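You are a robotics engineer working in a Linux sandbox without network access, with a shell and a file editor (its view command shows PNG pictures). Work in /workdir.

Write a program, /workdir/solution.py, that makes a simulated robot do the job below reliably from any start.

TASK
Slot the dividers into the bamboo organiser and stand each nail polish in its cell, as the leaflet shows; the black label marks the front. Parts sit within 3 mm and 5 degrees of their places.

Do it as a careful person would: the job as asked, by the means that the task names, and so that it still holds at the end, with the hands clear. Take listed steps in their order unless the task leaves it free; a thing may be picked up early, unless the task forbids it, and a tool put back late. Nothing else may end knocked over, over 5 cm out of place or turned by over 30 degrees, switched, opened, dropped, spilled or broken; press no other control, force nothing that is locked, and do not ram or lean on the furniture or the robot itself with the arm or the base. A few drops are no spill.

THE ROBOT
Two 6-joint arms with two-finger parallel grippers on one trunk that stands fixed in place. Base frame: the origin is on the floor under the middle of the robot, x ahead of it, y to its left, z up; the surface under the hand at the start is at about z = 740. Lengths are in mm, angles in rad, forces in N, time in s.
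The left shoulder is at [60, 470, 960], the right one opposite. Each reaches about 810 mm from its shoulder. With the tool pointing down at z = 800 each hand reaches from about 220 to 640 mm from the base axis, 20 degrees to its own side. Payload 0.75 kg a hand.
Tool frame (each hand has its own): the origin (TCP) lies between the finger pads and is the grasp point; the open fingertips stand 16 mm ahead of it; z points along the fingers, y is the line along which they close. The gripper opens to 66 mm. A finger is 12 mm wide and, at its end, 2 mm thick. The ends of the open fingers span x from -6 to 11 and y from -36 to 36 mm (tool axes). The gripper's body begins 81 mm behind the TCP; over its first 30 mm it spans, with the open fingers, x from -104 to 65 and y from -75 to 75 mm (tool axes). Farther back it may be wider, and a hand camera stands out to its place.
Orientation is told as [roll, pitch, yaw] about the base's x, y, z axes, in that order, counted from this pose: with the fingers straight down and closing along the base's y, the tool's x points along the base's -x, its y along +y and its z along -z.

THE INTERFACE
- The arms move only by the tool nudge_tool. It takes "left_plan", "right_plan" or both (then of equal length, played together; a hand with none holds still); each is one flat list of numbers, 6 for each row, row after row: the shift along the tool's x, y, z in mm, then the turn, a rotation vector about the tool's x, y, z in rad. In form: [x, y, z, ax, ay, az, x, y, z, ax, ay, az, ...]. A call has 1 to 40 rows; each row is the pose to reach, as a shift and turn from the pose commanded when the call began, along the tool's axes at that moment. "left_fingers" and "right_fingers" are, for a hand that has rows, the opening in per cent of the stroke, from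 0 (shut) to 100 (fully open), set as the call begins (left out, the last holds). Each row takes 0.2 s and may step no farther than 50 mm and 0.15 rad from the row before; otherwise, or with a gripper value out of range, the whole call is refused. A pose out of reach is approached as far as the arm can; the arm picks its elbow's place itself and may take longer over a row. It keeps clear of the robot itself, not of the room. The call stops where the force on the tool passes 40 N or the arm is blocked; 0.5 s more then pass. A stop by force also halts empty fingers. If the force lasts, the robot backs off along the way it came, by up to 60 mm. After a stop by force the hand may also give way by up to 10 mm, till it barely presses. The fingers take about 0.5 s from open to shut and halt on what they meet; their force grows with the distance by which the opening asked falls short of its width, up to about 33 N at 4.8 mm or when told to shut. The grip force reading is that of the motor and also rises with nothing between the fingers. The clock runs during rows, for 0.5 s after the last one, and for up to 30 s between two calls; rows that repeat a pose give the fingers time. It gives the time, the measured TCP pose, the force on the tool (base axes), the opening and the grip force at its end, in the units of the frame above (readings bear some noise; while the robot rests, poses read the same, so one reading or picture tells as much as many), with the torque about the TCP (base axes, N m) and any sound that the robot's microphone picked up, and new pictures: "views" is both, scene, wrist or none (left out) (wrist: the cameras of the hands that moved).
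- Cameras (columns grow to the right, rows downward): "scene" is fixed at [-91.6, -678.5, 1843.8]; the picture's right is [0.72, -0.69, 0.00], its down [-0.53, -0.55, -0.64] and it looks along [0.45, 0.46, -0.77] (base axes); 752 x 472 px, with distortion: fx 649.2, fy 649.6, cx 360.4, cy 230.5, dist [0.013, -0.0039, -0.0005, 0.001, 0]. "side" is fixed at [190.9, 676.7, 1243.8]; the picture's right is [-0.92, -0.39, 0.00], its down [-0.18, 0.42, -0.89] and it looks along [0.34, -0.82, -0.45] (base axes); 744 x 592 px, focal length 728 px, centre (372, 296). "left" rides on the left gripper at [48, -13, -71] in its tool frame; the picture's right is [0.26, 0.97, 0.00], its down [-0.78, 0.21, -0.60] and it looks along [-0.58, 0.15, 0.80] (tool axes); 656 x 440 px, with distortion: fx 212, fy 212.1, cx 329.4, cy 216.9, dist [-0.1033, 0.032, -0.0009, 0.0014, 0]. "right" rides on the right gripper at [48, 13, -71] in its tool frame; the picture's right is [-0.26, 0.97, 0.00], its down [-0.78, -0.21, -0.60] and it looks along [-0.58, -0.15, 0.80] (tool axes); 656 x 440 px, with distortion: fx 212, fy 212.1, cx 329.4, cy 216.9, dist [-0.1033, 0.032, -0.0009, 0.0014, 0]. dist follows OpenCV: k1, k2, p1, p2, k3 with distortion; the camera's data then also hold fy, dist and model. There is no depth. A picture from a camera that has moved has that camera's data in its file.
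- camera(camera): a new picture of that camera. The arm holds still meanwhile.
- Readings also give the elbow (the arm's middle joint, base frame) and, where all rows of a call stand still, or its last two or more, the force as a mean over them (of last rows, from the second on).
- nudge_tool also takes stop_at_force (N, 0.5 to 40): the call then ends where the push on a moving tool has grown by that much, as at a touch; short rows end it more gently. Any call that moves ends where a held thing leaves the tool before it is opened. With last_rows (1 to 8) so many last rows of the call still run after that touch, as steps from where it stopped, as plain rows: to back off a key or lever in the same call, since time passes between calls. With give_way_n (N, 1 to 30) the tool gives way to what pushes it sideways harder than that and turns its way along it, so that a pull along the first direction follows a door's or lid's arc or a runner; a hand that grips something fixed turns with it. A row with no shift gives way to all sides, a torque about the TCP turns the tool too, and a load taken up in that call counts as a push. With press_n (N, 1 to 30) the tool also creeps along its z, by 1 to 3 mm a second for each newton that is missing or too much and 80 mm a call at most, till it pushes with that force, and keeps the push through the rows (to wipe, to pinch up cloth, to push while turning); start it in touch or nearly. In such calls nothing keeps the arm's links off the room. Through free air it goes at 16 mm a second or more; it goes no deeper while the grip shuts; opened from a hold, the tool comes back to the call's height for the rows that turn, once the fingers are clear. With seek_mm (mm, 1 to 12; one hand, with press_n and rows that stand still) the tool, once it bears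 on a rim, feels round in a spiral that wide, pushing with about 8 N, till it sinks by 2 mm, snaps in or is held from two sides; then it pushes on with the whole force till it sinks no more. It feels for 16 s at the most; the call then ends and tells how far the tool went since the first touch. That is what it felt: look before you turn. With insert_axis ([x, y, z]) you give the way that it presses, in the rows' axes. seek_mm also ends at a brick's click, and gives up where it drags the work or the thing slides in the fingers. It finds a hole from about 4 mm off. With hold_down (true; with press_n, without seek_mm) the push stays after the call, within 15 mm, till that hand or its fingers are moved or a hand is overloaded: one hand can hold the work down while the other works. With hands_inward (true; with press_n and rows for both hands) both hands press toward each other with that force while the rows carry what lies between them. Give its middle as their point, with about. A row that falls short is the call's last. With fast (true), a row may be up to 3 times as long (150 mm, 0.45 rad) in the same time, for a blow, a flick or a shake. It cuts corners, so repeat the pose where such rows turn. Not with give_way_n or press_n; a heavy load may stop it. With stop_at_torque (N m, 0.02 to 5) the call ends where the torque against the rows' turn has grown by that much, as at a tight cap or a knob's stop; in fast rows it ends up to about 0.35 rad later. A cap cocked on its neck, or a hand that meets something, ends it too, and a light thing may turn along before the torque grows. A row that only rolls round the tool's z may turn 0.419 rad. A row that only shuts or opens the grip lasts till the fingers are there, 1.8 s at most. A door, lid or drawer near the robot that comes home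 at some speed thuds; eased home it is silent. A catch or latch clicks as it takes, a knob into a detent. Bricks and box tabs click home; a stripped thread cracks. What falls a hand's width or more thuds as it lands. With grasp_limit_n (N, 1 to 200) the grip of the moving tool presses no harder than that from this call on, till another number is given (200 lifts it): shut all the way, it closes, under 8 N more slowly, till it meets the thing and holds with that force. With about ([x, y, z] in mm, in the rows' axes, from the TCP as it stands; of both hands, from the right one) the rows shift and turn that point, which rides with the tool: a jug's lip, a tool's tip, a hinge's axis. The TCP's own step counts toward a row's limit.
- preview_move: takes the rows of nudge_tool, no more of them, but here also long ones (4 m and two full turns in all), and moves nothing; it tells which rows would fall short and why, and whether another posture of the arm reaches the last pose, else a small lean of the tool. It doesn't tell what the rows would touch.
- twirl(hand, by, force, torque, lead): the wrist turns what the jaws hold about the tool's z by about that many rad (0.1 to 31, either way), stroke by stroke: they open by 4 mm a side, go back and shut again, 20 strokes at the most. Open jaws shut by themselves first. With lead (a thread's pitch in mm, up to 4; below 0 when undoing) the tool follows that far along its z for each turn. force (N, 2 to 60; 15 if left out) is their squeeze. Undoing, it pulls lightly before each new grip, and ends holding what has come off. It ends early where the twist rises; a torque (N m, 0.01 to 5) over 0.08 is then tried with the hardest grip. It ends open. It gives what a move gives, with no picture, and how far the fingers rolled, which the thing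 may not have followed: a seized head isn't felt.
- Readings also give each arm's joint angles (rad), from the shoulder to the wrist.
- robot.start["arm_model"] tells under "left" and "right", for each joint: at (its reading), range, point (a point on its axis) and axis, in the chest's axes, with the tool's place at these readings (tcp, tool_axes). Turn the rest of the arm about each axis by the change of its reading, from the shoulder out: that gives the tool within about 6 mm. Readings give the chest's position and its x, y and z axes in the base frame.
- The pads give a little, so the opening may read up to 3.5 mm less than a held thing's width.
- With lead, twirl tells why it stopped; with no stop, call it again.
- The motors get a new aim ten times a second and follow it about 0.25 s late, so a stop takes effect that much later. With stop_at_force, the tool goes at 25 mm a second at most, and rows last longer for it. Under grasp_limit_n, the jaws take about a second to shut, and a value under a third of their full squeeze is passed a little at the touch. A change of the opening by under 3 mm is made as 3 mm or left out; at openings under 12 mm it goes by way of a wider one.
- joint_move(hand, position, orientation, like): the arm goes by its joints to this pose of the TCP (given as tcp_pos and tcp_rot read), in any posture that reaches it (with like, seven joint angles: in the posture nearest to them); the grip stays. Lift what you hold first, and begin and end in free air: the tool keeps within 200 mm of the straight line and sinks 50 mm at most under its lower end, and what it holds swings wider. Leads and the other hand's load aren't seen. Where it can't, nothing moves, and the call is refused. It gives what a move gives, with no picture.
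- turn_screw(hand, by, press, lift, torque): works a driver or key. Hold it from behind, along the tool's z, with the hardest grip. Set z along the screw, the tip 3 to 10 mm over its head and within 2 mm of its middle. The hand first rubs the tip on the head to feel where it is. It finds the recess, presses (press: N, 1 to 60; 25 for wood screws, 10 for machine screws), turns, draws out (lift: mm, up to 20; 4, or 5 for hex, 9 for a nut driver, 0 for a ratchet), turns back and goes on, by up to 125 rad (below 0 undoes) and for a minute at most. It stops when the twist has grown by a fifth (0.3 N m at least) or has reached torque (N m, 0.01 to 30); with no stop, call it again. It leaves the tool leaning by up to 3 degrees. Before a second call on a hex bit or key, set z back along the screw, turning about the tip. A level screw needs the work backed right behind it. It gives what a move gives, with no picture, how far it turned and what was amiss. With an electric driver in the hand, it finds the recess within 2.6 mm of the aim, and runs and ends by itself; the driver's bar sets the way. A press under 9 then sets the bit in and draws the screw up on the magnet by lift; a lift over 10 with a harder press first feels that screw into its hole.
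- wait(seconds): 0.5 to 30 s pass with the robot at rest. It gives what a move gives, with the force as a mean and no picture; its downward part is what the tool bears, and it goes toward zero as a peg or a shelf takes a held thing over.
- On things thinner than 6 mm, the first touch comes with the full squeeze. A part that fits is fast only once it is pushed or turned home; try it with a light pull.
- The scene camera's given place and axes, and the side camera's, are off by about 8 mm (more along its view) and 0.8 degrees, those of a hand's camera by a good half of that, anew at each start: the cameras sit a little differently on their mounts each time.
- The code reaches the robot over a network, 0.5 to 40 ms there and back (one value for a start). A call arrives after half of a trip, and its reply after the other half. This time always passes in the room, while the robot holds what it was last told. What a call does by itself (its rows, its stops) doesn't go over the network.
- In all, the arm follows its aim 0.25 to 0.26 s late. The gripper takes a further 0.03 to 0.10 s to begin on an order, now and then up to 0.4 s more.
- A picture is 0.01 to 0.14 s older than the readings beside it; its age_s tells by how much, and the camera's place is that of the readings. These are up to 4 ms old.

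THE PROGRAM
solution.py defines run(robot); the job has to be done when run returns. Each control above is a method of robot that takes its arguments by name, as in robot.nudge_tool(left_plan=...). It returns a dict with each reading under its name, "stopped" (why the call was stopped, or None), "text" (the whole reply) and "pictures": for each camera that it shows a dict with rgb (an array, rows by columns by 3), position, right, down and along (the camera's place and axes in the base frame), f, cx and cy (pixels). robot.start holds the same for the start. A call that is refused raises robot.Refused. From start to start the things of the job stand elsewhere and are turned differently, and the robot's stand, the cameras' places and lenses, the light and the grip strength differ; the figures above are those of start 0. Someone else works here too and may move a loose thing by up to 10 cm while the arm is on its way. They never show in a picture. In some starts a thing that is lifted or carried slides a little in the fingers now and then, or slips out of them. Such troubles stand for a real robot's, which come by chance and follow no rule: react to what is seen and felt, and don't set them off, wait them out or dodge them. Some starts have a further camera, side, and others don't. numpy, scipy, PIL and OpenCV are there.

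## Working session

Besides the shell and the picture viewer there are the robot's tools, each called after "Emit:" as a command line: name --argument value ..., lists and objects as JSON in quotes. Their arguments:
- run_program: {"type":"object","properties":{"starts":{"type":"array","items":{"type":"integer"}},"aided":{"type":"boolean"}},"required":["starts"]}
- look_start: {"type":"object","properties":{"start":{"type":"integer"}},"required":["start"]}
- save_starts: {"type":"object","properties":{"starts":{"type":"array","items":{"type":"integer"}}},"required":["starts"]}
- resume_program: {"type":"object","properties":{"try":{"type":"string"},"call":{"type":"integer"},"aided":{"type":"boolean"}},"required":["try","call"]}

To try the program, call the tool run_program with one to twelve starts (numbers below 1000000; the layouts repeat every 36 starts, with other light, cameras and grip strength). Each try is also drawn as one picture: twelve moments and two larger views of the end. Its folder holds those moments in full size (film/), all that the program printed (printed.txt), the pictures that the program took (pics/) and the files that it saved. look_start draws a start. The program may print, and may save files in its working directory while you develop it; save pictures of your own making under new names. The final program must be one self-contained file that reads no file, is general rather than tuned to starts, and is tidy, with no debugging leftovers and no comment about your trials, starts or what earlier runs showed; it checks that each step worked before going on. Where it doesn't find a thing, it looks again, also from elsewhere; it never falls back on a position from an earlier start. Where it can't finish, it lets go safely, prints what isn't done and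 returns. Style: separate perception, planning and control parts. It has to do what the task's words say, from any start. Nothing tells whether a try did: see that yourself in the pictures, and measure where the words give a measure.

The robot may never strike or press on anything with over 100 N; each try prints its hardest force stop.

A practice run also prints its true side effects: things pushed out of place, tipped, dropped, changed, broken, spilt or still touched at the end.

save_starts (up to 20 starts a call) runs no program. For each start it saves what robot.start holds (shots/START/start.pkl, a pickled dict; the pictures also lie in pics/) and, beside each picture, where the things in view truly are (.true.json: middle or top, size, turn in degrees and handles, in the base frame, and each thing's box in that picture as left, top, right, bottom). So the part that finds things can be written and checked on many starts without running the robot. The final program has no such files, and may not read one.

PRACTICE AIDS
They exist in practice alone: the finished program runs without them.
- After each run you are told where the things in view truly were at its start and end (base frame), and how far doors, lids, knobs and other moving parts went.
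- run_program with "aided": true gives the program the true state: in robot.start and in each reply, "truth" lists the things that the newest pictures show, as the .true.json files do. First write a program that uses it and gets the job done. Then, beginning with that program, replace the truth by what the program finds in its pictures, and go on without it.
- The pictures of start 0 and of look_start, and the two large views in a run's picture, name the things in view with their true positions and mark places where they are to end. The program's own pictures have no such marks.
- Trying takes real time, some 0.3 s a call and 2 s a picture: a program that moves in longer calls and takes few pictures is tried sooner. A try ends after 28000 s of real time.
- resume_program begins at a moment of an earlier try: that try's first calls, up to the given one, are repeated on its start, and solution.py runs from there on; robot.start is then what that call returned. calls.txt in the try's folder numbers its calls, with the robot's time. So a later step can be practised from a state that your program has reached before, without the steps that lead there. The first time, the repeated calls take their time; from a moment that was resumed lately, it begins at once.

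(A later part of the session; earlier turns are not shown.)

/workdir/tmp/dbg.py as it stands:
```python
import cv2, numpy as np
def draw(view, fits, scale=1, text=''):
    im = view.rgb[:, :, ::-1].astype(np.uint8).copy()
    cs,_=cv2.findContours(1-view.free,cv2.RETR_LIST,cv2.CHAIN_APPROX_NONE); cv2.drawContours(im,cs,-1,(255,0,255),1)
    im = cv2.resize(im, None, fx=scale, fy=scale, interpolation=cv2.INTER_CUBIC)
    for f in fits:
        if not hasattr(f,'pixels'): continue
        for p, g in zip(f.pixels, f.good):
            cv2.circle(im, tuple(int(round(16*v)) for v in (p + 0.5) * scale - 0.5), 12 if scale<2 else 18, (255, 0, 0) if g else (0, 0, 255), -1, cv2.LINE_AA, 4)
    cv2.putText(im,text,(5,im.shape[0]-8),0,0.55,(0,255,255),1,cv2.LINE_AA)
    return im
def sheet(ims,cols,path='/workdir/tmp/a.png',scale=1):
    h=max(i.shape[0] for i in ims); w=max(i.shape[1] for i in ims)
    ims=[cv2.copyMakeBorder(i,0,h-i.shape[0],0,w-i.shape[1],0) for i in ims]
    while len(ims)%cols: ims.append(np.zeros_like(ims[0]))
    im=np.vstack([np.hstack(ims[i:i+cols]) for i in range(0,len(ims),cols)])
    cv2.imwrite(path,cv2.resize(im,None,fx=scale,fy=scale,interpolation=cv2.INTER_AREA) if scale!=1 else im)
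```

```bash
cd /workdir && cat src/70_control.py dev/hooks.py tmp/rp.py
```

```text
# --------------------------------------------------------------------------------------------------
# Control, part 1: moving the soft arms. A joint rests short of its aim by a lag that depends on the
# way it last moved; the lags are learnt on the go and put into the rows.
# --------------------------------------------------------------------------------------------------

class Trouble(Exception):
    """A step that did not work."""


class Arm:
    SAG = np.array([0, 8, 3, 0, 0, 0]) / 1000
    FRICTION = np.array([2, 16, 6, 2, 3, 2.5]) / 1000
    LEAST_STEP = 0.0012

    def __init__(self, side, scene):
        self.side, self.scene, self.chain = side, scene, scene.chains[side]
        self.lag = {1: self.SAG - self.FRICTION, -1: self.SAG + self.FRICTION}
        self.way = np.zeros(6)
        self.in_step = False
        self.aim = self.angles - self.SAG

    @property
    def angles(self):
        return self.scene.angles[self.side]

    @property
    def tool(self):
        return self.scene.pose(f"{self.side} tool")

    @property
    def flipped(self):
        """Whether the wrist has rolled over into its other, cramped posture."""
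        return abs(self.angles[3]) > 1.9

    def solve(self, goal, near=None):
        """The joint readings at which the tool truly is at the goal, or None."""
        offsets = self.scene.frames[f"{self.side} arm"].offsets
        end = goal @ inverse(self.scene.frames[f"{self.side} tool"].local)
        angles = self.chain.solve(end, (self.angles if near is None else near) + offsets)
        return None if angles is None else angles - offsets

    def course(self, goals):
        """Joint readings for a series of tool poses; those out of reach on the way are bridged."""
        known, course = [-1], [self.angles]
        for index, goal in enumerate(goals):
            angles = self.solve(goal, course[-1])
            if angles is not None:
                known.append(index)
                course.append(angles)
        if known[-1] != len(goals) - 1:
            raise Trouble(f"the {self.side} hand cannot reach {np.round(goals[-1][:3, 3])}")
        return np.array([np.interp(range(len(goals)), known, joint) for joint in np.transpose(course)]).T

    @property
    def slack_aim(self):
        return self.angles - (self.lag[1] + self.lag[-1]) / 2

    def eased(self, goal, point):
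        """The goal, leant slightly about a point so that the stiff joints need not move the wrist in or out."""
        now, then = (apply(place, self.chain.wrist) - self.chain.shoulder for place in (self.tool, goal))
        lean = (np.hypot(*now[:2]) - np.hypot(*then[:2])) / (then + self.chain.shoulder - point)[2]
        leant = turn_about(point, unit(np.cross(Z, then)), np.clip(lean, -0.018, 0.018)) @ goal
        return leant if self.chain.overreach(leant) < 2 else goal

    def swung(self, goal, anchor, point, shift):
        """The goal, turned by the wrist alone about an anchor so that a point moves sideways, to the anchor's left."""
        axis = unit(apply(goal, self.chain.wrist) - anchor)
        return turn_about(anchor, axis, shift / np.linalg.norm(np.cross(axis, point - anchor))) @ goal

    def aims(self, course):
        """The aims that make the joints follow a course. A joint with no way to go only stops pressing."""
        held, self.way, aims = self.angles.copy(), np.zeros(6), []
        self.began = held.copy()
        resting = np.clip(held - self.aim, self.lag[1], self.lag[-1])
        for angles in course:
            moves = np.abs(angles - held) > self.LEAST_STEP
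            self.way = np.where(moves, np.sign(angles - held), self.way)
            held = np.where(moves | ((angles - held) * self.way > 0), angles, held)
            aims.append(held - np.where(self.way > 0, self.lag[1], np.where(self.way < 0, self.lag[-1], resting)))
        return aims

    def rows(self, aims):
        """The rows of one call, which count from the pose aimed at so far."""
        start = inverse(self.chain.forward(self.aim)[0])
        self.aim = aims[-1]
        return [float(value) for aim in aims for value in pose_twist(start @ self.chain.forward(aim)[0])]

    def step_size(self, first, second):
        """How many rows a change of aim needs at the least."""
        step = gap(self.chain.forward(first)[0], self.chain.forward(second)[0])
        return max(np.linalg.norm(step[:3]) / 45, np.linalg.norm(step[3:]) / 0.13, np.abs(second - first).max() / 0.2)

    def learn_lags(self):
        lags = self.angles - self.aim
        stuck = (self.angles - self.began) * self.way < 0.002
        for joint in np.flatnonzero(self.way):
            way = int(self.way[joint])
            surprise = lags[joint] - self.lag[way][joint]
            if not stuck[joint]:
                self.lag[way][joint] += 0.7 * surprise
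                self.lag[-way][joint] += 0.2 * surprise
            elif surprise * way < 0:
                self.lag[way][joint] += surprise
        middle = (self.lag[1] + self.lag[-1]) / 2
        friction = np.clip(middle - self.lag[1], 0.0005, 2.5 * self.FRICTION)
        self.lag = {1: middle - friction, -1: middle + friction}


class Body:
    """Both arms, their grippers and the cameras. A move that is stopped, or loses its load, raises Trouble."""

    def __init__(self, robot, scene):
        self.robot, self.scene = robot, scene
        self.arms = {side: Arm(side, scene) for side in SIDES}
        self.reply = robot.start

    def tool(self, side):
        return self.arms[side].tool

    def _call(self, control, sides, **arguments):
        before = dict(self.scene.opening)
        self.reply = control(**arguments)
        self.scene.read(self.reply)
        stopped = self.reply["stopped"] or ("a pose was out of reach" if "out of reach" in self.reply["text"] else None)
        for side in sides if stopped else ():
            self.arms[side].aim, self.arms[side].in_step = self.arms[side].slack_aim, False
        for side in SIDES:
            name = self.scene.held(side)
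            if name and self.scene.opening[side] < before[side] / 3:
                self.scene.lose(name)
                raise Trouble(f"{title(name)} slipped out of the fingers")
        if stopped:
            raise Trouble(stopped)

    def get_in_step(self, side):
        """Goes by the joints to where the hand is, which tells exactly what the arm aims at, and rights its wrist."""
        arm = self.arms[side]
        arm.aim, arm.in_step = arm.slack_aim, True
        place = arm.chain.forward(arm.aim)[0]
        if arm.flipped:
            arm.aim = np.r_[arm.aim[:3], wrap(arm.aim[3] + np.pi), -arm.aim[4], wrap(arm.aim[5] + np.pi)]
        try:
            self._call(self.robot.joint_move, [side], hand=side, position=place[:3, 3].tolist(),
                       orientation=Rotation.from_matrix(place[:3, :3] @ DOWNWARD).as_euler("xyz").tolist(),
                       like=np.insert(arm.aim, 2, 0).tolist())
        except self.robot.Refused:
            arm.aim, arm.in_step = arm.slack_aim, False

    def play(self, aims, openings=None, **options):
        """Plays aims for one or both arms, in as many rows and calls as they need."""
        rows = {side: [] for side in aims}
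        last = {side: self.arms[side].aim for side in aims}
        for row in zip(*aims.values()):
            count = int(max(self.arms[side].step_size(last[side], aim) for side, aim in zip(aims, row))) + 1
            for side, aim in zip(aims, row):
                rows[side] += [last[side] + (aim - last[side]) * (i + 1) / count for i in range(count)]
                last[side] = aim
        options.update({f"{side}_fingers": 100 * opening / FULL_OPENING for side, opening in (openings or {}).items()})
        for first in range(0, len(next(iter(rows.values()))), 40):
            plans = {f"{side}_plan": self.arms[side].rows(rows[side][first:first + 40]) for side in aims}
            self._call(self.robot.nudge_tool, aims, **plans, **options)

    def follow(self, goals, free=True, openings=None, rest=1):
        """Takes the tools through series of poses, one a row. Lags are learnt where nothing is touched."""
        courses = {side: self.arms[side].course(poses) for side, poses in goals.items()}
        aims = {side: self.arms[side].aims(course) for side, course in courses.items()}
        self.play({side: rows + rows[-1:] * rest for side, rows in aims.items()}, openings)
        for side in goals if free else ():
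            self.arms[side].learn_lags()

    def move(self, goals, step=30.0, **options):
        """Moves the tools in straight lines, through a list of poses or to one, at up to step mm a row."""
        corners = {side: [self.tool(side)] + (goal if isinstance(goal, list) else [goal]) for side, goal in goals.items()}
        poses = {side: [] for side in goals}
        for side, points in corners.items():
            for start, end in zip(points, points[1:]):
                count = int(1.5 * np.linalg.norm(gap(start, end) * Chain.LEVER) / step) + 2
                poses[side] += [blend(start, end, (1 - np.cos(np.pi * (i + 1) / count)) / 2) for i in range(count)]
        longest = max(map(len, poses.values()))
        self.follow({side: rows + rows[-1:] * (longest - len(rows)) for side, rows in poses.items()}, **options)

    def descend(self, goals, heights, tip=(0, 0, 0), step=10.0):
        """Brings a point of the tool down to these heights over its goal in turn, each step mending the last."""
        for height in heights:
            stops = {side: shifted(goal, Z * height) for side, goal in goals.items()}
            self.move({side: self.arms[side].eased(stop, apply(stop, tip)) for side, stop in stops.items()}, step=step)

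    def fingers(self, openings, **options):
        """Opens or shuts grippers with the arms at rest."""
        aims = {side: self.arms[side].aims([self.arms[side].angles] * 4) for side in openings}
        self.play(aims, openings, **options)

    def look(self, cameras):
        pictures = [self.robot.camera(camera=camera)["pictures"][camera] for camera in cameras]
        return [self.scene.view(picture, camera) for picture, camera in zip(pictures, cameras)]
# ---- development hooks (not part of the final program)
import pickle as _pk, os as _os, copy as _copy, time as _time, traceback as _tb
np.set_printoptions(precision=2,suppress=True,linewidth=200)
import json as _json, builtins as _b
_OPT=_json.load(open('/workdir/dev/opts.json')); _out=open('dbg.txt','w')
def print(*a,**k): _b.print(*a,file=_out,flush=True,**k)
_S=dict(n=0,log=[],looks=[],fits=[],truth=None,moves=[])
class _Robot:
    def __init__(s,r): s.r=r; s.start=r.start; s.Refused=r.Refused
    def __getattr__(s,k):
        f=getattr(s.r,k)
        def g(**kw):
            o=f(**kw); _S['n']+=1
            _S['log'].append((k,kw,{a:b for a,b in o.items() if a!='pictures'}))
            if o.get('truth'): _S['truth']=o['truth']
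            if 'out of reach' in o['text'] or 'thud' in o['text'] or 'sound' in o['text'] or 'heard' in o['text']: print('[%d] !!'%_S['n'],k,o['stopped'],[l for l in o['text'].split('\n') if not l.startswith(('left_','right_','chest','time'))and 'joints allow' not in l])
            return o
        return g
def _versus(names):
    sc=_S.get('scene'); T=_S['truth']; org=[t for t in T or [] if 'organiser' in t['name']]
    if not org or not sc.knows('organiser'): return ''
    O=flat_pose(*org[0]['centre'][:2],740,np.radians(org[0]['yaw']+90)); out=''
    for n in dict.fromkeys(names):
        if n in('organiser','rack') or not sc.knows(n) or sc.parent(n)=='table': continue
        e=apply(sc.pose(n,'organiser'),Z*(39 if n in CELLS else -20)); w=apply(O,e)
        t=min([t for t in T if ('bottle' in t['name'])==(n in CELLS)],key=lambda t:np.linalg.norm(t['centre']-w))
        out+='| %s true-est %s tilt %s'%(n[:3]+n[-1],(t['centre']-w).round(1),t['tilt'])
    return out
def _flush():
    if _S['fits']:
        v=_S['fits'][0][0]; im=cv2.resize(v.rgb[:,:,::-1].astype(np.uint8),None,fx=1.5,fy=1.5,interpolation=cv2.INTER_CUBIC); txt=''
        for _,name,f in _S['fits']:
            txt+=' %s %.2f/%d s%.1f'%(name[:3]+name[-1],f.share,f.in_view,getattr(f,'surprise',-1))
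            for p,g in zip(getattr(f,'pixels',[]),getattr(f,'good',[])): cv2.circle(im,tuple(int(round(16*c)) for c in (p+.5)*1.5-.5),14,(255,0,0) if g else (0,0,255),-1,cv2.LINE_AA,4)
        cv2.putText(im,'%d'%v.n+txt[:110],(5,im.shape[0]-8),0,0.55,(0,255,255),1,cv2.LINE_AA); cv2.imwrite('d%03d.jpg'%v.n,im,[1,88])
        print('   [%d] %s:%s'%(v.n,v.camera[:5],txt[:150]),_versus([n for _,n,f in _S['fits']]))
    _S['fits']=[]
_fit=Scene.fit
def _fit2(self,view,name):
    f=_fit(self,view,name)
    if _S['fits'] and _S['fits'][0][0] is not view: _flush()
    _S['fits'].append((view,name,f)); return f
Scene.fit=_fit2
_look=Body.look
def _look2(self,cameras):
    _flush(); vs=_look(self,cameras); _S['scene']=self.scene
    sc=_copy.copy(self.scene); sc.frames={k:_copy.copy(f) for k,f in sc.frames.items()}; sc.covariance=sc.covariance.copy()
    for k in ('angles','opening','shapes'): setattr(sc,k,dict(getattr(sc,k)))
    for i,v in enumerate(vs):
        v.n=_S['n']-len(vs)+1+i
        _S['looks'].append((v.n,cameras[i],{k:(dict(vars(f),chain=None),type(f).__name__) for k,f in sc.frames.items()},sc.covariance.astype(np.float32),sc.angles,sc.opening,list(sc.shapes)))
    return vs
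Body.look=_look2
_follow=Body.follow
def _follow2(self,goals,free=True,**kw):
    _flush(); n0=_S['n']; want={s:self.arms[s].solve(g[-1]) if len(g)<6 else self.arms[s].course(g)[-1] for s,g in goals.items()}; q0={s:self.arms[s].angles for s in goals}
    r=_follow(self,goals,free,**kw)
    for s,g in goals.items():
        a=self.arms[s]; _S['moves'].append((_S['n'],s,free,q0[s],want[s],a.angles,a.aim,a.way,gap(g[-1],a.tool)))
    return r
Body.follow=_follow2
_mis=Job.misfit
def _mis2(self,name,slot):
    import sys as _s
    _flush(); m=_mis(self,name,slot); print('      %-11s along %.1f side %s up %s F %s'%(_s._getframe(1).f_code.co_name,m[0,0],m[1].round(1),m[2].round(1),self.body.reply['left_ft_force'])); return m
Job.misfit=_mis2
_off=Job.offset
def _off2(self,c):
    import sys as _s
    _flush(); m=_off(self,c); print('      %-11s %s %s'%(_s._getframe(1).f_code.co_name,c,m.round(1))); return m
Job.offset=_off2
def _ti(self,*a): Exception.__init__(self,*a); _flush(); print('[%d] TROUBLE'%_S['n'],*a)
Trouble.__init__=_ti
def _wrap(name):
    f=getattr(Job,name)
    def g(self,*a,**k):
        _flush(); print('[%d] t=%.0f %s'%(_S['n'],self.body.reply['time'],name),*[x for x in a if isinstance(x,(str,list))])
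        _S[name]=_S.get(name,0)+1
        if _S[name]>_OPT.get(name,99): raise SystemError('dev stop')
        try: return f(self,*a,**k)
        finally: _flush()
    setattr(Job,name,g)
for _n in ('survey','slide','level','set_down','push_home','take_divider','put_divider','take_bottle','put_bottle','recover','search','find_divider'):
    if hasattr(Job,_n): _wrap(_n)
_run=run
def run(robot):
    t=_time.time(); c=_time.process_time()
    try: _run(_Robot(robot))
    except Exception: print(_tb.format_exc())
    _flush(); print('calls',_S['n'],'looks',len(_S['looks']),'real %.0f cpu %.0f'%(_time.time()-t,_time.process_time()-c))
    _b.print(''.join(l[:110].rstrip()+'\n' for l in open('dbg.txt').readlines() if 'TROUBLE' in l or 'Error' in l or l.startswith(('calls','Not done')))[-900:])
    _pk.dump(dict(start={k:v for k,v in robot.start.items() if k!='pictures'},log=_S['log'],looks=_S['looks'],moves=_S['moves']),open('log.pkl','wb'))
# replay helper: restores the scene at a look of a run
import sys, pickle, json, glob, copy
sys.path.insert(0,'/workdir/tmp')
from lib import *
import lib
from dbg import *
np.set_printoptions(precision=2,suppress=True,linewidth=200)
class Run:
    def __init__(s,name):
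        s.dir=sorted(glob.glob('/workdir/runs/%s*'%name))[0]; s.d=pickle.load(open(s.dir+'/log.pkl','rb'))
        s.looks={l[0]:l for l in s.d['looks']}; s.order=[l[0] for l in s.d['looks']]
        s.files=sorted((f for f in glob.glob(s.dir+'/pics/*.png') if not f.split('/')[-1].startswith('000')),key=lambda f:int(f.split('/')[-1].split('_')[0]))
    def pic(s,f):
        p=json.load(open(f[:-4]+'.json')); p['rgb']=cv2.imread(f)[:,:,::-1].copy(); return p
    def start(s):
        st=dict(s.d['start']); st['pictures']={f.split('_')[-1][:-4]:s.pic(f) for f in sorted(glob.glob(s.dir+'/pics/000_*.png'))}; return st
    def picture(s,n): return s.pic(s.files[s.order.index(n)])
    def truth(s,n): return s.d['log'][n-1][2].get('truth')
    def scene(s,n):
        sc=Scene(s.start()); _,cam,frames,cov,angles,opening,shapes=s.looks[n][:7]
        sc.frames={}
        for k,(v,t) in frames.items():
            f=object.__new__(getattr(lib,t)); f.__dict__.update(v)
            if t=='ArmFrame': f.chain=sc.chains[k.split()[0]]
            sc.frames[k]=f
        sc.covariance=cov.astype(float); sc.angles=dict(angles); sc.opening=dict(opening)
        sc.shapes={k:(ORGANISER if k=='organiser' else BottleShape(k) if k in CELLS else DIVIDERS[DIVIDER_KINDS[k]]) for k in shapes}
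        return sc,sc.view(s.picture(n),cam)
```

```bash
cd /workdir && cat src/80_job.py
```

```text
# --------------------------------------------------------------------------------------------------
# Control, part 2: the job, step by step. A step starts from what the scene holds, checks its result
# and raises Trouble if that is amiss; the hands are then made safe and the step is tried again.
# --------------------------------------------------------------------------------------------------

SAFE_HEIGHT = TABLE + 130
TRIES = 10
INSET, SLOPE = 3.0, 16.0
HELD_DIVIDER = spread((1.5, 0.3, 1.2), (0.7, 0.7, 0.3))
LOOKOUTS = ((500, 230, 1030, 0.0, 0.2), (540, 340, 990, -0.3, 0.1), (400, 190, 1040, 0.0, 0.5), (330, 180, 1030, 0.0, 0.0),
            (380, 420, 1030, 0.3, 0.1))


def lookout_pose(side, x, y, z, yaw, tilt):
    sign = 1 if side == "left" else -1
    return tool_pose((x, sign * y, z), sign * yaw, tilt)


def distance(first, second):
    return np.linalg.norm(gap(first, second) * Chain.LEVER)


class Job:
    def __init__(self, robot):
        self.scene = Scene(robot.start)
        self.body = Body(robot, self.scene)
        self.tray, self.chosen, self.turns, self.pushed = None, {}, {}, set()

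    # Looking

    def observe(self, cameras, names):
        """Takes a picture with each camera and refines the named things; gives those that were seen."""
        views = self.body.look(cameras)
        return {name for view in views for name in names if self.scene.track(view, name)}

    def expect(self, cameras, name):
        """Makes sure where a thing stands: where it was, else elsewhere in these pictures, else from the lookouts."""
        views = self.body.look(cameras)
        seen = [name not in self.scene.lost and self.scene.track(view, name) for view in views]
        if True not in seen and False in seen and not any(self.scene.find(view, name) for view in views):
            self.search([name])

    def search(self, names):
        """Looks from one lookout after another until the named things are found."""
        missing = list(names)
        for lookout in LOOKOUTS:
            free = [side for side in SIDES if not self.scene.held(side)]
            self.travel({side: lookout_pose(side, *lookout) for side in free}, {side: FULL_OPENING for side in free})
            for side, view in zip(SIDES, self.body.look(SIDES)):
                for name in names:
                    if name not in missing:
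                        self.scene.track(view, name)
                    elif lookout != LOOKOUTS[0] or (name in CELLS) == (side == "right") or name == "organiser":
                        if self.scene.find(view, name):
                            missing.remove(name)
            if not missing:
                return
        raise Trouble("not found: " + ", ".join(map(title, missing)))

    def survey(self):
        self.search(["organiser", "rack", *CELLS])
        feet = np.array([self.scene.pose(colour)[:2, 3] for colour in CELLS])
        self.tray = rectangle(pose((*(feet.max(0) + feet.min(0)) / 2, 0)), np.ptp(feet, axis=0) / 2 + 41)

    def watch(self, side, shift, degrees):
        """Looks from both hands at the organiser and at what this hand holds, which may have slid in it."""
        scene, name = self.scene, self.scene.held(side)
        scene.loosen(name, pivot_spread(scene.pose(f"{side} fingers", name), shift, degrees))
        scene.loosen("organiser", level_spread(1.0, 0.3))
        views = self.body.look(SIDES[::-1] if side == "left" else SIDES)
        if not any([scene.track(view, "organiser") for view in views]):
            if not any(scene.find(view, "organiser") for view in views):
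                self.search(["organiser"])
            raise Trouble("the organiser has been moved")
        if not any([scene.track(view, name) for view in views]):
            scene.loosen(name, pivot_spread(scene.pose(f"{side} fingers", name), 10, 10))
            if not any([scene.track(view, name) for view in views]):
                raise Trouble(f"{title(name)} is not seen in the fingers")

    # Moving

    def within_reach(self, side, goal):
        """The pose, leant away from the shoulder by as little as brings it within reach."""
        chain = self.scene.chains[side]
        axis = turn(Z, heading(chain, goal[:3, 3])) @ -Y
        leant = (pose(goal[:3, 3], turn(axis, angle) @ goal[:3, :3]) for angle in np.radians(np.arange(0, 40)))
        return next((place for place in leant if chain.overreach(place) < 0), goal)

    def raised(self, side, place, rise):
        return self.within_reach(side, shifted(place, Z * rise))

    def travel(self, goals, openings=None, height=SAFE_HEIGHT):
        """Takes hands to poses by way of a safe height. An empty hand that turns far points down on the way."""
        routes = {}
        for side, goal in goals.items():
            start = self.body.tool(side)
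            far = np.linalg.norm(gap(start, goal)[[0, 1, 3, 4, 5]] * (1, 1, 100, 100, 100)) > 15
            rising, sinking = ([self.raised(side, place, height - place[2, 3])] * int(far and place[2, 3] < height - 3) for place in (start, goal))
            middle = np.maximum((start[:3, 3] + goal[:3, 3]) / 2, (-np.inf, -np.inf, height))
            turning = not self.scene.held(side) and np.linalg.norm(gap(start, goal)[3:]) > 1.4
            neutral = self.within_reach(side, tool_pose(middle, heading(self.scene.chains[side], middle), 0.1))
            routes[side] = rising + [neutral] * int(turning) + sinking + [goal]
        self.body.move(routes, openings=openings)

    def reach_for(self, name, plan, opening, aside=None):
        """Brings open fingers down round a thing, following it if it is moved. The plan gives the tools' poses."""
        for _ in range(TRIES):
            before, goals = self.scene.pose(name), plan()
            self.travel({**(aside or {}), **{side: self.raised(side, goal, 65) for side, goal in goals.items()}},
                        {**{side: FULL_OPENING for side in aside or {}}, **{side: opening for side in goals}})
            grips = {side: inverse(before) @ goal for side, goal in goals.items()}
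            for heights in ((28,), (10, 0)):
                self.expect(list(goals), name)
                after = self.scene.pose(name) if name not in CELLS else pose(self.scene.pose(name)[:3, 3], before[:3, :3])
                if distance(before, after) > 15 or any(distance(self.body.tool(side), goals[side]) > 150 for side in goals):
                    break
                self.body.descend({side: after @ grip for side, grip in grips.items()}, heights)
            else:
                return
        raise Trouble(f"{title(name)} does not stay where it is seen")

    def recover(self):
        """Lets go of whatever is not carried, and lifts both hands clear."""
        body, scene = self.body, self.scene
        low = [side for side in SIDES if body.tool(side)[2, 3] < SAFE_HEIGHT - 15]
        shut = [side for side in low if not scene.held(side) and scene.opening[side] < 19]
        if shut:
            body.fingers({side: scene.opening[side] + 14 for side in shut})
        if low:
            body.move({side: self.raised(side, body.tool(side), SAFE_HEIGHT - body.tool(side)[2, 3]) for side in low},
                      step=15, free=False)
        for side in SIDES:
            if body.arms[side].flipped:
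                body.move({side: self.raised(side, body.tool(side), TABLE + 280 - body.tool(side)[2, 3])})
            if body.arms[side].flipped or not body.arms[side].in_step:
                body.get_in_step(side)

    def set_down(self, side):
        raise Trouble("set_down missing")

    # Sliding the organiser

    def slide_map(self):
        return SlideMap(self.scene.chains, self.scene.pose("organiser"), [rectangle(self.scene.pose("rack"), RACK_HALF), self.tray])

    def slide(self, goal, tolerance):
        """Takes the organiser by its side walls and slides it over the table."""
        body, scene = self.body, self.scene

        def route():
            path = self.slide_map().path(goal)
            grips, count = plan_wall_grips(scene.chains, path)
            if count < 2:
                raise Trouble("there is no free way for the organiser")
            return path[:count], {side: scene.pose("organiser") @ grip for side, grip in grips.items()}

        for _ in range(4):
            if distance(scene.pose("organiser"), goal) < tolerance:
                return
            self.reach_for("organiser", lambda: route()[1], WALL_OPENING)
            path = route()[0]
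            body.fingers({side: 0 for side in SIDES})
            if not all(7 < scene.opening[side] < 15 for side in SIDES):
                raise Trouble("the organiser's walls are not in the fingers")
            grips = {side: scene.pose(f"{side} tool", "organiser") for side in SIDES}
            places = [blend(a, b, part) for a, b in zip([scene.pose("organiser"), *path[1:]], path[1:]) for part in (0.5, 1)]
            try:
                body.follow({side: [place @ grips[side] for place in places] for side in SIDES}, free=False, rest=2)
            finally:
                moved = blend(*[body.tool(side) @ inverse(grips[side]) for side in SIDES], 0.5)
                scene.place("organiser", "table", flat_pose(*moved[:2, 3], path[0][2, 3], yaw_of(moved)), level_spread(5, 2))
            body.fingers({side: WALL_OPENING for side in SIDES})
            body.move({side: self.raised(side, body.tool(side), 70) for side in SIDES})
            self.expect(SIDES, "organiser")
        raise Trouble("the organiser does not slide to where it is wanted")

    def prepare(self, stages):
        """Slides the organiser to where the first of these stages can be done, unless it stands well."""
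        if stage_efforts(self.scene.chains, self.scene.pose("organiser"), stages[0]).max() > MOST_EFFORT:
            goal = self.slide_map().workplace(stages)
            if goal is None:
                raise Trouble("there is no place for the organiser within reach")
            self.slide(goal, 10.0)

    # Dividers

    def misfit(self, name, slot):
        """A divider's two bottom corners in its slot's frame: how far along it, sideways and over the rim they are."""
        ends = np.outer((-1, 1), X * DIVIDER_HALF[DIVIDER_KINDS[name]])
        place = nearest_half_turn(self.scene.pose(name, "organiser"), slot)
        return (apply(inverse(slot) @ place, ends - Z * DIVIDER_HEIGHT) - ends).T

    def take_divider(self, name, slot):
        body, scene, chain = self.body, self.scene, self.scene.chains["left"]
        support = scene.parent(name) if scene.parent(name) != "table" else name

        def plan():
            grip = plan_divider(chain, DIVIDER_KINDS[name], [scene.pose(name), scene.pose("organiser") @ slot])
            if grip is None:
                raise Trouble(f"{title(name)} is out of reach")
            return {"left": facing_away(chain, scene.pose(name)) @ grip}

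        self.reach_for(support, plan, DIVIDER_OPENING, self.slot_watcher(slot))
        body.fingers({"left": 0})
        if not 1.5 < scene.opening["left"] < 7:
            scene.lose(name)
            raise Trouble(f"{title(name)} is not in the fingers")
        fingers = scene.pose("left fingers")
        local = inverse(fingers) @ nearest_half_turn(scene.pose(name), fingers @ pose(rotation=DOWNWARD))
        local = pose(local[:3, 3] * (1, 0, 1), turn(Y, np.arctan2(-local[2, 0], local[0, 0])))
        scene.put(name, "left fingers", local, HELD_DIVIDER)

    def slot_watcher(self, slot):
        place = self.scene.pose("organiser") @ slot
        return {"right": watching_pose(self.scene.chains["right"], place[:3, 3] + Z * 20, place[:3, 0])}

    def entry(self, name, slot, inset, near, far):
        """The tool's pose that holds the divider at its slot: so far from the near wall, its ends this high."""
        return self.scene.pose("organiser") @ slot @ entry_pose(DIVIDER_KINDS[name], inset, near, far) @ self.scene.pose("left tool", name)

    def level(self, name, slot):
        """Turns a divider that has pivoted back between the pads, by setting its low end down on the organiser's wall."""
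        body, scene, kind = self.body, self.scene, DIVIDER_KINDS[name]
        place, held = scene.pose("organiser") @ slot, scene.pose("left tool", name)
        grip = plan_divider(scene.chains["left"], kind, [place])
        pivot = 0 if grip is None else tilt_of(grip) - tilt_of(held)
        if abs(pivot) < np.radians(3):
            self.set_down("left")
            raise Trouble(f"{title(name)} cannot be brought to its slot as it is held")
        wanted = turn_about(apply(held, PAD_MIDDLE), Y, -pivot) @ held
        pressed = place @ entry_pose(kind, -8 * np.sign(pivot), -3, -3) @ wanted
        above = self.raised("left", pressed, 160 * abs(pivot) + 15)
        self.travel({"left": above})
        body.move({"left": pressed}, step=6, free=False)
        body.move({"left": above}, step=15)
        scene.place(name, "left fingers", body.tool("left") @ inverse(wanted), HELD_DIVIDER)

    def hover(self, name, slot):
        """Brings the held divider over its slot, near end low, and sees how it lies in the fingers."""
        for _ in range(4):
            tools = np.array([self.entry(name, slot, *spot) for spot in ((INSET, 0, SLOPE), (0, -DIVIDER_HEIGHT, -DIVIDER_HEIGHT))])
            if strain(self.scene.chains["left"], tools, 0).max() > 0 or not -0.05 < tilt_of(self.scene.pose("left tool", name)) < 0.65:
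                self.level(name, slot)
            self.travel({"left": self.raised("left", self.entry(name, slot, INSET, 24, 24 + SLOPE), 10), **self.slot_watcher(slot)},
                        height=TABLE + RIM + 60)
            self.body.move({"left": self.raised("left", self.entry(name, slot, INSET, 24, 24 + SLOPE), 0)}, step=8)
            self.watch("left", 6, 4)
            if np.abs(self.misfit(name, slot) - [(INSET, INSET), (0, 0), (24, 24 + SLOPE)]).max() < 8:
                return
        raise Trouble(f"{title(name)} does not come over its slot")

    def feel_in(self, name, start, end, way, swing, swings, offset=0.0):
        """Moves the held divider while swinging one of its ends from side to side, so that this finds its groove."""
        arm, corner = self.body.arms["left"], X * way * DIVIDER_HALF[DIVIDER_KINDS[name]] - Z * DIVIDER_HEIGHT
        held, goals = self.scene.pose(name, "left tool"), []
        for part in np.linspace(0, 1, 6 * swings + 1)[1:]:
            tool = blend(start, end, part)
            point, anchor = apply(tool @ held, [corner, corner * (-1, 1, 1)])
            goals.append(arm.swung(tool, anchor, point, way * offset + swing * np.sin(swings * np.pi * part)))
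        self.body.follow({"left": goals}, free=False)

    def enter_near_groove(self, name, slot):
        """Sets the near end into its groove and draws it against the wall."""
        for height in (12, 4):
            tool = self.entry(name, slot, INSET, height, height + SLOPE)
            corner = apply(tool @ self.scene.pose(name, "left tool"), (-DIVIDER_HALF[DIVIDER_KINDS[name]], 0, -DIVIDER_HEIGHT))
            tool = self.body.arms["left"].eased(tool, corner)
            self.body.move({"left": tool}, step=6)
        inside, along = shifted(tool, -12 * Z), (self.scene.pose("organiser") @ slot)[:3, 0]
        self.feel_in(name, tool, inside, -1, 3.0, 3)
        self.feel_in(name, inside, shifted(inside, -4 * Z - (INSET + 2.5) * along), -1, 1.5, 2)
        self.watch("left", 0.7, 3)
        if self.misfit(name, slot)[2, 0] > -3:
            raise Trouble(f"{title(name)} does not find its first groove")

    def enter_far_groove(self, name, slot):
        """Lowers the far end, the near one staying against the wall."""
        near, far = np.minimum(self.misfit(name, slot)[2], (-7, 4))
        start, end = self.entry(name, slot, -1.5, near, far), self.entry(name, slot, -4, near, min(far - 6, -10))
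        self.body.move({"left": start}, step=5, free=False)
        self.feel_in(name, start, end, 1, 3.0, 5, -self.misfit(name, slot)[1, 1])
        self.watch("left", 0.7, 3)
        if self.misfit(name, slot)[2].max() > -2.5:
            raise Trouble(f"{title(name)} does not find its second groove")

    def put_divider(self, name, slot):
        if self.body.tool("left")[2, 3] < TABLE + RIM + 40:
            self.body.move({"left": self.raised("left", self.body.tool("left"), DIVIDER_LIFT)}, step=15)
        self.hover(name, slot)
        self.enter_near_groove(name, slot)
        self.enter_far_groove(name, slot)

    def push_home(self, name, slot):
        """Levels the divider in its grooves and pushes it down, the harder the more it sticks; then lets go."""
        body, scene = self.body, self.scene
        depth, floor = min(self.misfit(name, slot)[2].min(), -12), -DIVIDER_HEIGHT
        body.move({"left": [self.entry(name, slot, -1, z, z) for z in (depth, floor - 4)]}, step=6, free=False)
        for beyond in (12, 22):
            if self.misfit(name, slot)[2].mean() > floor + 1:
                body.move({"left": self.raised("left", self.entry(name, slot, -1, floor, floor), -beyond)}, step=6, free=False)
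        scene.place(name, "organiser", scene.pose(name), spread((0.6, 0.4, 3), (0.3, 1.5, 0.2)))
        scene.loosen("organiser", level_spread(1.5, 0.5))
        body.fingers({"left": DIVIDER_OPENING})
        body.move({"left": self.raised("left", body.tool("left"), 80)}, step=20)

    def is_in_grooves(self, name, slot):
        along, aside, above = self.misfit(name, slot)
        return np.abs(along).max() < 10 and np.abs(aside).max() < 4 and above.max() < -5

    def is_seated(self, name, slot):
        if name not in self.observe(SIDES[::-1], ["organiser", name]):
            self.scene.lose(name)
            raise Trouble(f"{title(name)} is not seen in its slot")
        seated = self.is_in_grooves(name, slot) and self.misfit(name, slot)[2].max() + DIVIDER_HEIGHT < 2.5
        if seated:
            self.scene.put(name, "organiser", slot, spread((0.3, 0.2, 0.1), 0.1))
        return seated

    def find_divider(self, name, slot):
        """Looks for a divider that has left the fingers: in the rack, in its slot, or standing elsewhere."""
        scene = self.scene
        for parent, place, covariance in (("rack", RACK_PLACES[name], spread((12, 0.7, 1), (1, 1, 0.5))),
                                          ("organiser", slot, spread((2, 1.5, 10), (1, 4, 0.7)))):
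            where = scene.pose(parent) @ place
            self.travel({"left": self.raised("left", tool_pose(where[:3, 3], heading(scene.chains["left"], where[:3, 3]), 0.4), 110)},
                        {"left": FULL_OPENING})
            view, = self.body.look(["left"])
            scene.put(name, parent, place, covariance)
            if scene.track(view, name):
                scene.lost.discard(name)
                return
            scene.lose(name)
        raise Trouble(f"{title(name)} is lost")

    def fit_divider(self, index):
        scene, (kind, slot) = self.scene, SLOTS[index]
        if index not in self.chosen:
            self.chosen[index] = next(name for name in DIVIDER_KINDS if DIVIDER_KINDS[name] == kind and name not in self.chosen.values())
        name = self.chosen[index]
        if name in scene.lost:
            self.find_divider(name, slot)
        if scene.parent(name) == "organiser" and self.is_seated(name, slot):
            return
        if scene.held("left") != name:
            self.prepare(["long", "short", "bottles"][kind == "short":])
        slot = inverse(scene.pose("organiser")) @ facing_away(scene.chains["left"], scene.pose("organiser") @ slot)
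        started = scene.parent(name) == "organiser" and name not in self.pushed and self.is_in_grooves(name, slot)
        if scene.held("left") != name:
            self.take_divider(name, slot)
        if started:
            self.pushed.add(name)
        else:
            self.pushed.discard(name)
            self.put_divider(name, slot)
        self.push_home(name, slot)
        if not self.is_seated(name, slot):
            raise Trouble(f"{title(name)} does not go all the way down")

    # Bottles

    def cell(self, colour):
        return self.scene.pose("organiser") @ CELLS[colour]

    def take_bottle(self, colour):
        body, scene = self.body, self.scene

        def plan():
            found = plan_bottle(scene.chains["right"], scene.pose(colour), self.cell(colour), scene.obstacles(colour))
            if found is None:
                raise Trouble(f"{title(colour)} is out of reach")
            self.turns[colour] = found[1]
            return {"right": found[0]}

        self.reach_for(colour, plan, BOTTLE_OPENING, {"left": watching_pose(scene.chains["left"], apply(self.cell(colour), Z * 50))})
        body.fingers({"right": 0})
        if not 12 < scene.opening["right"] < 21:
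            scene.lose(colour)
            raise Trouble(f"{title(colour)} is not in the fingers")
        local = scene.pose(colour, "right fingers")
        local[1, 3] -= apply(local, Z * 60)[1]
        scene.put(colour, "right fingers", local, spread((2, 2, 1.5), (1.5, 1.5, 0)))

    def put_bottle(self, colour):
        body, scene = self.body, self.scene

        def tool_at(height):
            return self.cell(colour) @ pose(Z * height) @ self.turns[colour] @ scene.pose("right tool", colour)

        self.travel({"right": tool_at(RIM + 22), "left": watching_pose(scene.chains["left"], apply(self.cell(colour), Z * 50))},
                    height=BOTTLE_CARRY + scene.pose("right tool", colour)[2, 3])
        body.move({"right": tool_at(RIM + 12)}, step=10)
        self.watch("right", 5, 3)
        if np.linalg.norm(self.offset(colour) - Z * (RIM + 12)) > 10:
            raise Trouble(f"{title(colour)} is not over its cell")
        foot = scene.pose(colour, "right tool")[:3, 3]
        for heights in ((RIM - 3, 22, 11, 2.5), (16, 9, 2.5), (16, 9, 2.5)):
            body.descend({"right": tool_at(0)}, heights, foot)
            if np.hypot(*self.offset(colour)[:2]) < 1.1:
                break
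        standing = flat_pose(*scene.pose(colour, "organiser")[:2, 3], FLOOR, yaw_of(self.turns[colour]))
        scene.put(colour, "organiser", standing, spread((2, 2, 0.3), (0.5, 0.5, 0)))
        body.fingers({"right": BOTTLE_RELEASE})
        body.move({"right": self.raised("right", body.tool("right"), 70)}, step=15)

    def offset(self, colour):
        return self.scene.pose(colour, "organiser")[:3, 3] - CELLS[colour][:3, 3]

    def stands(self, colour):
        if colour not in self.observe(SIDES, ["organiser", colour]):
            self.scene.lose(colour)
            raise Trouble(f"{title(colour)} is not seen in its cell")
        return np.linalg.norm(self.offset(colour)) < 2.0

    def stand_bottle(self, colour):
        if colour in self.scene.lost:
            self.expect(["right"], colour)
        if self.scene.held("right") != colour:
            self.prepare(["bottles"])
            self.take_bottle(colour)
        self.put_bottle(colour)
        if not self.stands(colour):
            raise Trouble(f"{title(colour)} is not in the middle of its cell")

    # The whole job

    def attempt(self, step, *arguments):
        for count in range(TRIES):
            try:
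                if count:
                    self.recover()
                return step(*arguments)
            except Trouble as trouble:
                reason = trouble
        raise reason

    def do(self):
        self.recover()
        self.attempt(self.survey)
        home = self.scene.pose("organiser")
        for index in range(len(SLOTS)):
            self.attempt(self.fit_divider, index)
        for colour in CELLS:
            self.attempt(self.stand_bottle, colour)
        self.attempt(self.slide, home, 10.0)
        self.travel({side: lookout_pose(side, *LOOKOUTS[0]) for side in SIDES})
        self.observe(SIDES, ["organiser", *CELLS])
        for colour in CELLS:
            self.offset(colour)


def run(robot):
    job = Job(robot)
    try:
        job.do()
    except Trouble as trouble:
        print("Not done:", trouble)
```

```bash
cd /workdir && cat tmp/t14.py tmp/t15.py tmp/plans.py tmp/dbg.py && ls runs
```

```text
# hues of bottles per run and camera with white-balance candidates
from rp import *
import os
out={}
for d in sorted(glob.glob('/workdir/runs/02[1-3]*')):
    name=d.split('/')[-1]
    if not os.path.exists(d+'/log.pkl'): continue
    r=Run(name); rec=[]
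    txt=open(d+'/dbg.txt').read().split('\n')
    import re
    want=[]
    for l in txt:
        m=re.match(r'\s+\[(\d+)\] (left |right):(.*)',l)
        if m:
            for c in CELLS:
                mm=re.search(c[:3]+c[-1]+r' ([\d.]+)/(\d+)',m.group(3))
                if mm and int(m.group(1))>20 and int(m.group(1))<400: want.append((int(m.group(1)),c))
    seen={}
    for n,c in want:
        if n not in r.looks: continue
        cam=r.looks[n][1]
        seen[cam,c]=seen.get((cam,c),0)+1
        if seen[cam,c]>3: continue
        try: sc,v=r.scene(n)
        except Exception as e: continue
        if not hasattr(sc,'lost'): sc.lost=set()
        f=sc.fit(v,c)
        if not hasattr(f,'good') or f.good.mean()<0.6: continue
        axis=v.project(apply(f.pose,np.outer([20,30,50,60,70],Z)))
        nearest=axis[np.linalg.norm(f.pixels[:,None]-axis,axis=2).argmin(1)]
        inside=np.stack([f.pixels+(nearest-f.pixels)*p for p in (0.25,0.5)])
        rec.append((n,cam,c,v.sample(inside).reshape(-1,3)))
    pics={cam:[r.picture(n)['rgb'][::4,::4] for n in r.order[:14] if r.looks[n][1]==cam] for cam in SIDES}
    st=r.start()
    out[name]=dict(rec=rec,pics=pics,start={c:st['pictures'][c]['rgb'] for c in SIDES})
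    print(name,len(rec),flush=True)
pickle.dump(out,open('/workdir/tmp/hues.pkl','wb'))
from rp import *
D=pickle.load(open('hues.pkl','rb'))
def hue(rgb):
    h=cv2.cvtColor(rgb[None].astype(np.float32)/255,cv2.COLOR_RGB2HSV)[0]
    w=h[:,1]*(h[:,2]>0.12); z=(w*np.exp(1j*np.radians(h[:,0]))).sum(); return np.degrees(np.angle(z))%360,np.median(h[:,1])
def white(ims):
    p=np.vstack([i.reshape(-1,3) for i in ims]).astype(float)
    p=p[(p.max(1)<250)&(p.min(1)>40)]
    l=np.log(p); ch=l-l.mean(1,keepdims=True); m=np.zeros(3)
    for s in (0.2,0.1,0.07,0.05,0.05):
        w=np.exp(-((ch-m)**2).sum(1)/2/s**2)*p.mean(1)**WP; m=(ch*w[:,None]).sum(0)/w.sum()
    return np.exp(m)
for WP in (None,):
  allh={c:[] for c in CELLS}
  for name,d in D.items():
    for cam in SIDES:
        rec=[x for x in d['rec'] if x[1]==cam]
        if not rec: continue
        w=np.ones(3) if WP is None else white(d['pics'][cam][:3])
        row=[]
        for c in CELLS:
            hs=[hue(x[3]/w) for x in rec if x[2]==c]
            allh[c]+=[(np.degrees(wrap(np.radians(h-TINTS[c][0]))),s) for h,s in hs]
            row.append('%4.0f/%.2f'%(np.degrees(wrap(np.radians(hs[0][0]-TINTS[c][0]))),hs[0][1]) if hs else '    -    ')
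        if WP!=0: print(name,cam[0],w,*row)
  print('WP',WP,*['%s %.0f+-%.1f [%.0f %.0f] s%.2f'%(c,np.mean(a:=np.array(allh[c])[:,0]),a.std(),a.min(),a.max(),np.array(allh[c])[:,1].min()) for c in CELLS],sep='\n  ')
from rp import *
import time
L=pickle.load(open('layouts.pkl','rb'))
r=Run('016_start1'); sc,v=r.scene(7); ch=sc.chains
B={'blue':(-76,-223),'orange':(-12,-223),'purple':(52,-223),'green':(116,-223),'yellow':(-76,-297),'pink':(-12,-297),'red':(52,-297)}
seen=set()
for s,(o,rk,ry) in L.items():
    if len(sys.argv)>1 and str(s) not in sys.argv[1:]: continue
    O=flat_pose(*o,740,0); R=flat_pose(*rk,740,ry if abs(ry)<0.3 else np.radians(ry))
    feet={c:np.array([o[0]+b[0],o[1]+b[1],745]) for c,b in B.items()}; F=np.array(list(feet.values()))[:,:2]
    tray=rectangle(pose((*(F.max(0)+F.min(0))/2,0)),np.ptp(F,axis=0)/2+41); obs=[rectangle(R,RACK_HALF),tray]
    cur=O; out='%2d %s'%(s,o); tl=[]
    for k,st in enumerate(['long','short','bottles']):
        if stage_efforts(ch,cur,st).max()>MOST_EFFORT:
            M=SlideMap(ch,cur,obs); p=M.workplace(['long','short','bottles'][k:]); p=None if p is None else M.path(p)
            if p is None: out+=' NONE'; break
            cur=p[-1]; out+=' %s->(%.0f,%.0f,%.0f) %d/%d c%.0f'%(st,*cur[:2,3],np.degrees(yaw_of(cur)),plan_wall_grips(ch,p)[1],len(p),clearance(p,obs).min())
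        if st!='bottles':
            for n,(kind,slot) in zip([n for n in DIVIDER_KINDS if DIVIDER_KINDS[n]==st],[x for x in SLOTS if x[0]==st]):
                g=plan_divider(ch["left"],kind,[R@RACK_PLACES[n],cur@slot]); tl.append('X' if g is None else '%.0f'%np.degrees(np.arccos(-g[2,2])))
        else:
            tl.append('|')
            for c in CELLS:
                k_=list(CELLS).index(c); caps=np.vstack([apply(pose(feet[d]) if i>k_ else cur@CELLS[d],BottleShape(d).surface()) for i,d in enumerate(CELLS) if d!=c]+[apply(cur,ORGANISER.surface())])
                T,tu=plan_bottle(ch['right'],pose(feet[c]),cur@CELLS[c],caps); P=cur@CELLS[c]@tu@inverse(pose(feet[c]))@T; tl.append('%.0f/%.0f/%.0f/c%.0f%s'%(np.degrees(np.arccos(-T[2,2])),np.degrees(np.arctan2(T[1,2],T[0,2])),np.degrees(yaw_of(tu)),max(crowding(T[None],44,caps),crowding(P[None],32,caps))[0],'X' if ch['right'].posture(T) is None or ch['right'].posture(P) is None else ''))
    p=SlideMap(ch,cur,obs).path(O); out+=' miss %.0f'%np.linalg.norm(gap(p[-1],O)); out+=' back %s'%(None if p is None else '%d/%d'%(plan_wall_grips(ch,p)[1],len(p)))
    key=(tuple(o),)
    if key not in seen or o[1]<-80 or 'X' in ''.join(tl) or 'NONE' in out or 'None' in out: print(out,' '.join(tl))
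    seen.add(key)
import cv2, numpy as np
def draw(view, fits, scale=1, text=''):
    im = view.rgb[:, :, ::-1].astype(np.uint8).copy()
    cs,_=cv2.findContours(1-view.free,cv2.RETR_LIST,cv2.CHAIN_APPROX_NONE); cv2.drawContours(im,cs,-1,(255,0,255),1)
    im = cv2.resize(im, None, fx=scale, fy=scale, interpolation=cv2.INTER_CUBIC)
    for f in fits:
        if not hasattr(f,'pixels'): continue
        for p, g in zip(f.pixels, f.good):
            cv2.circle(im, tuple(int(round(16*v)) for v in (p + 0.5) * scale - 0.5), 12 if scale<2 else 18, (255, 0, 0) if g else (0, 0, 255), -1, cv2.LINE_AA, 4)
    cv2.putText(im,text,(5,im.shape[0]-8),0,0.55,(0,255,255),1,cv2.LINE_AA)
    return im
def sheet(ims,cols,path='/workdir/tmp/a.png',scale=1):
    h=max(i.shape[0] for i in ims); w=max(i.shape[1] for i in ims)
    ims=[cv2.copyMakeBorder(i,0,h-i.shape[0],0,w-i.shape[1],0) for i in ims]
    while len(ims)%cols: ims.append(np.zeros_like(ims[0]))
    im=np.vstack([np.hstack(ims[i:i+cols]) for i in range(0,len(ims),cols)])
    cv2.imwrite(path,cv2.resize(im,None,fx=scale,fy=scale,interpolation=cv2.INTER_AREA) if scale!=1 else im)
003_start3
004_start0
004_start11
004_start30
004_start4
005_start4
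006_start4
007_start4
008_start4
009_start4
010_start4
011_start4
012_start4
013_start4
014_start4
015_start4
016_start1
016_start4
017_start1
018_start1
018_start3
019_start3
020_start2
021_start0
021_start2
021_start26
021_start5
021_start6
022_start36
022_start45
022_start53
022_start62
023_start43
023_start47
023_start49
023_start51
023_start66
```

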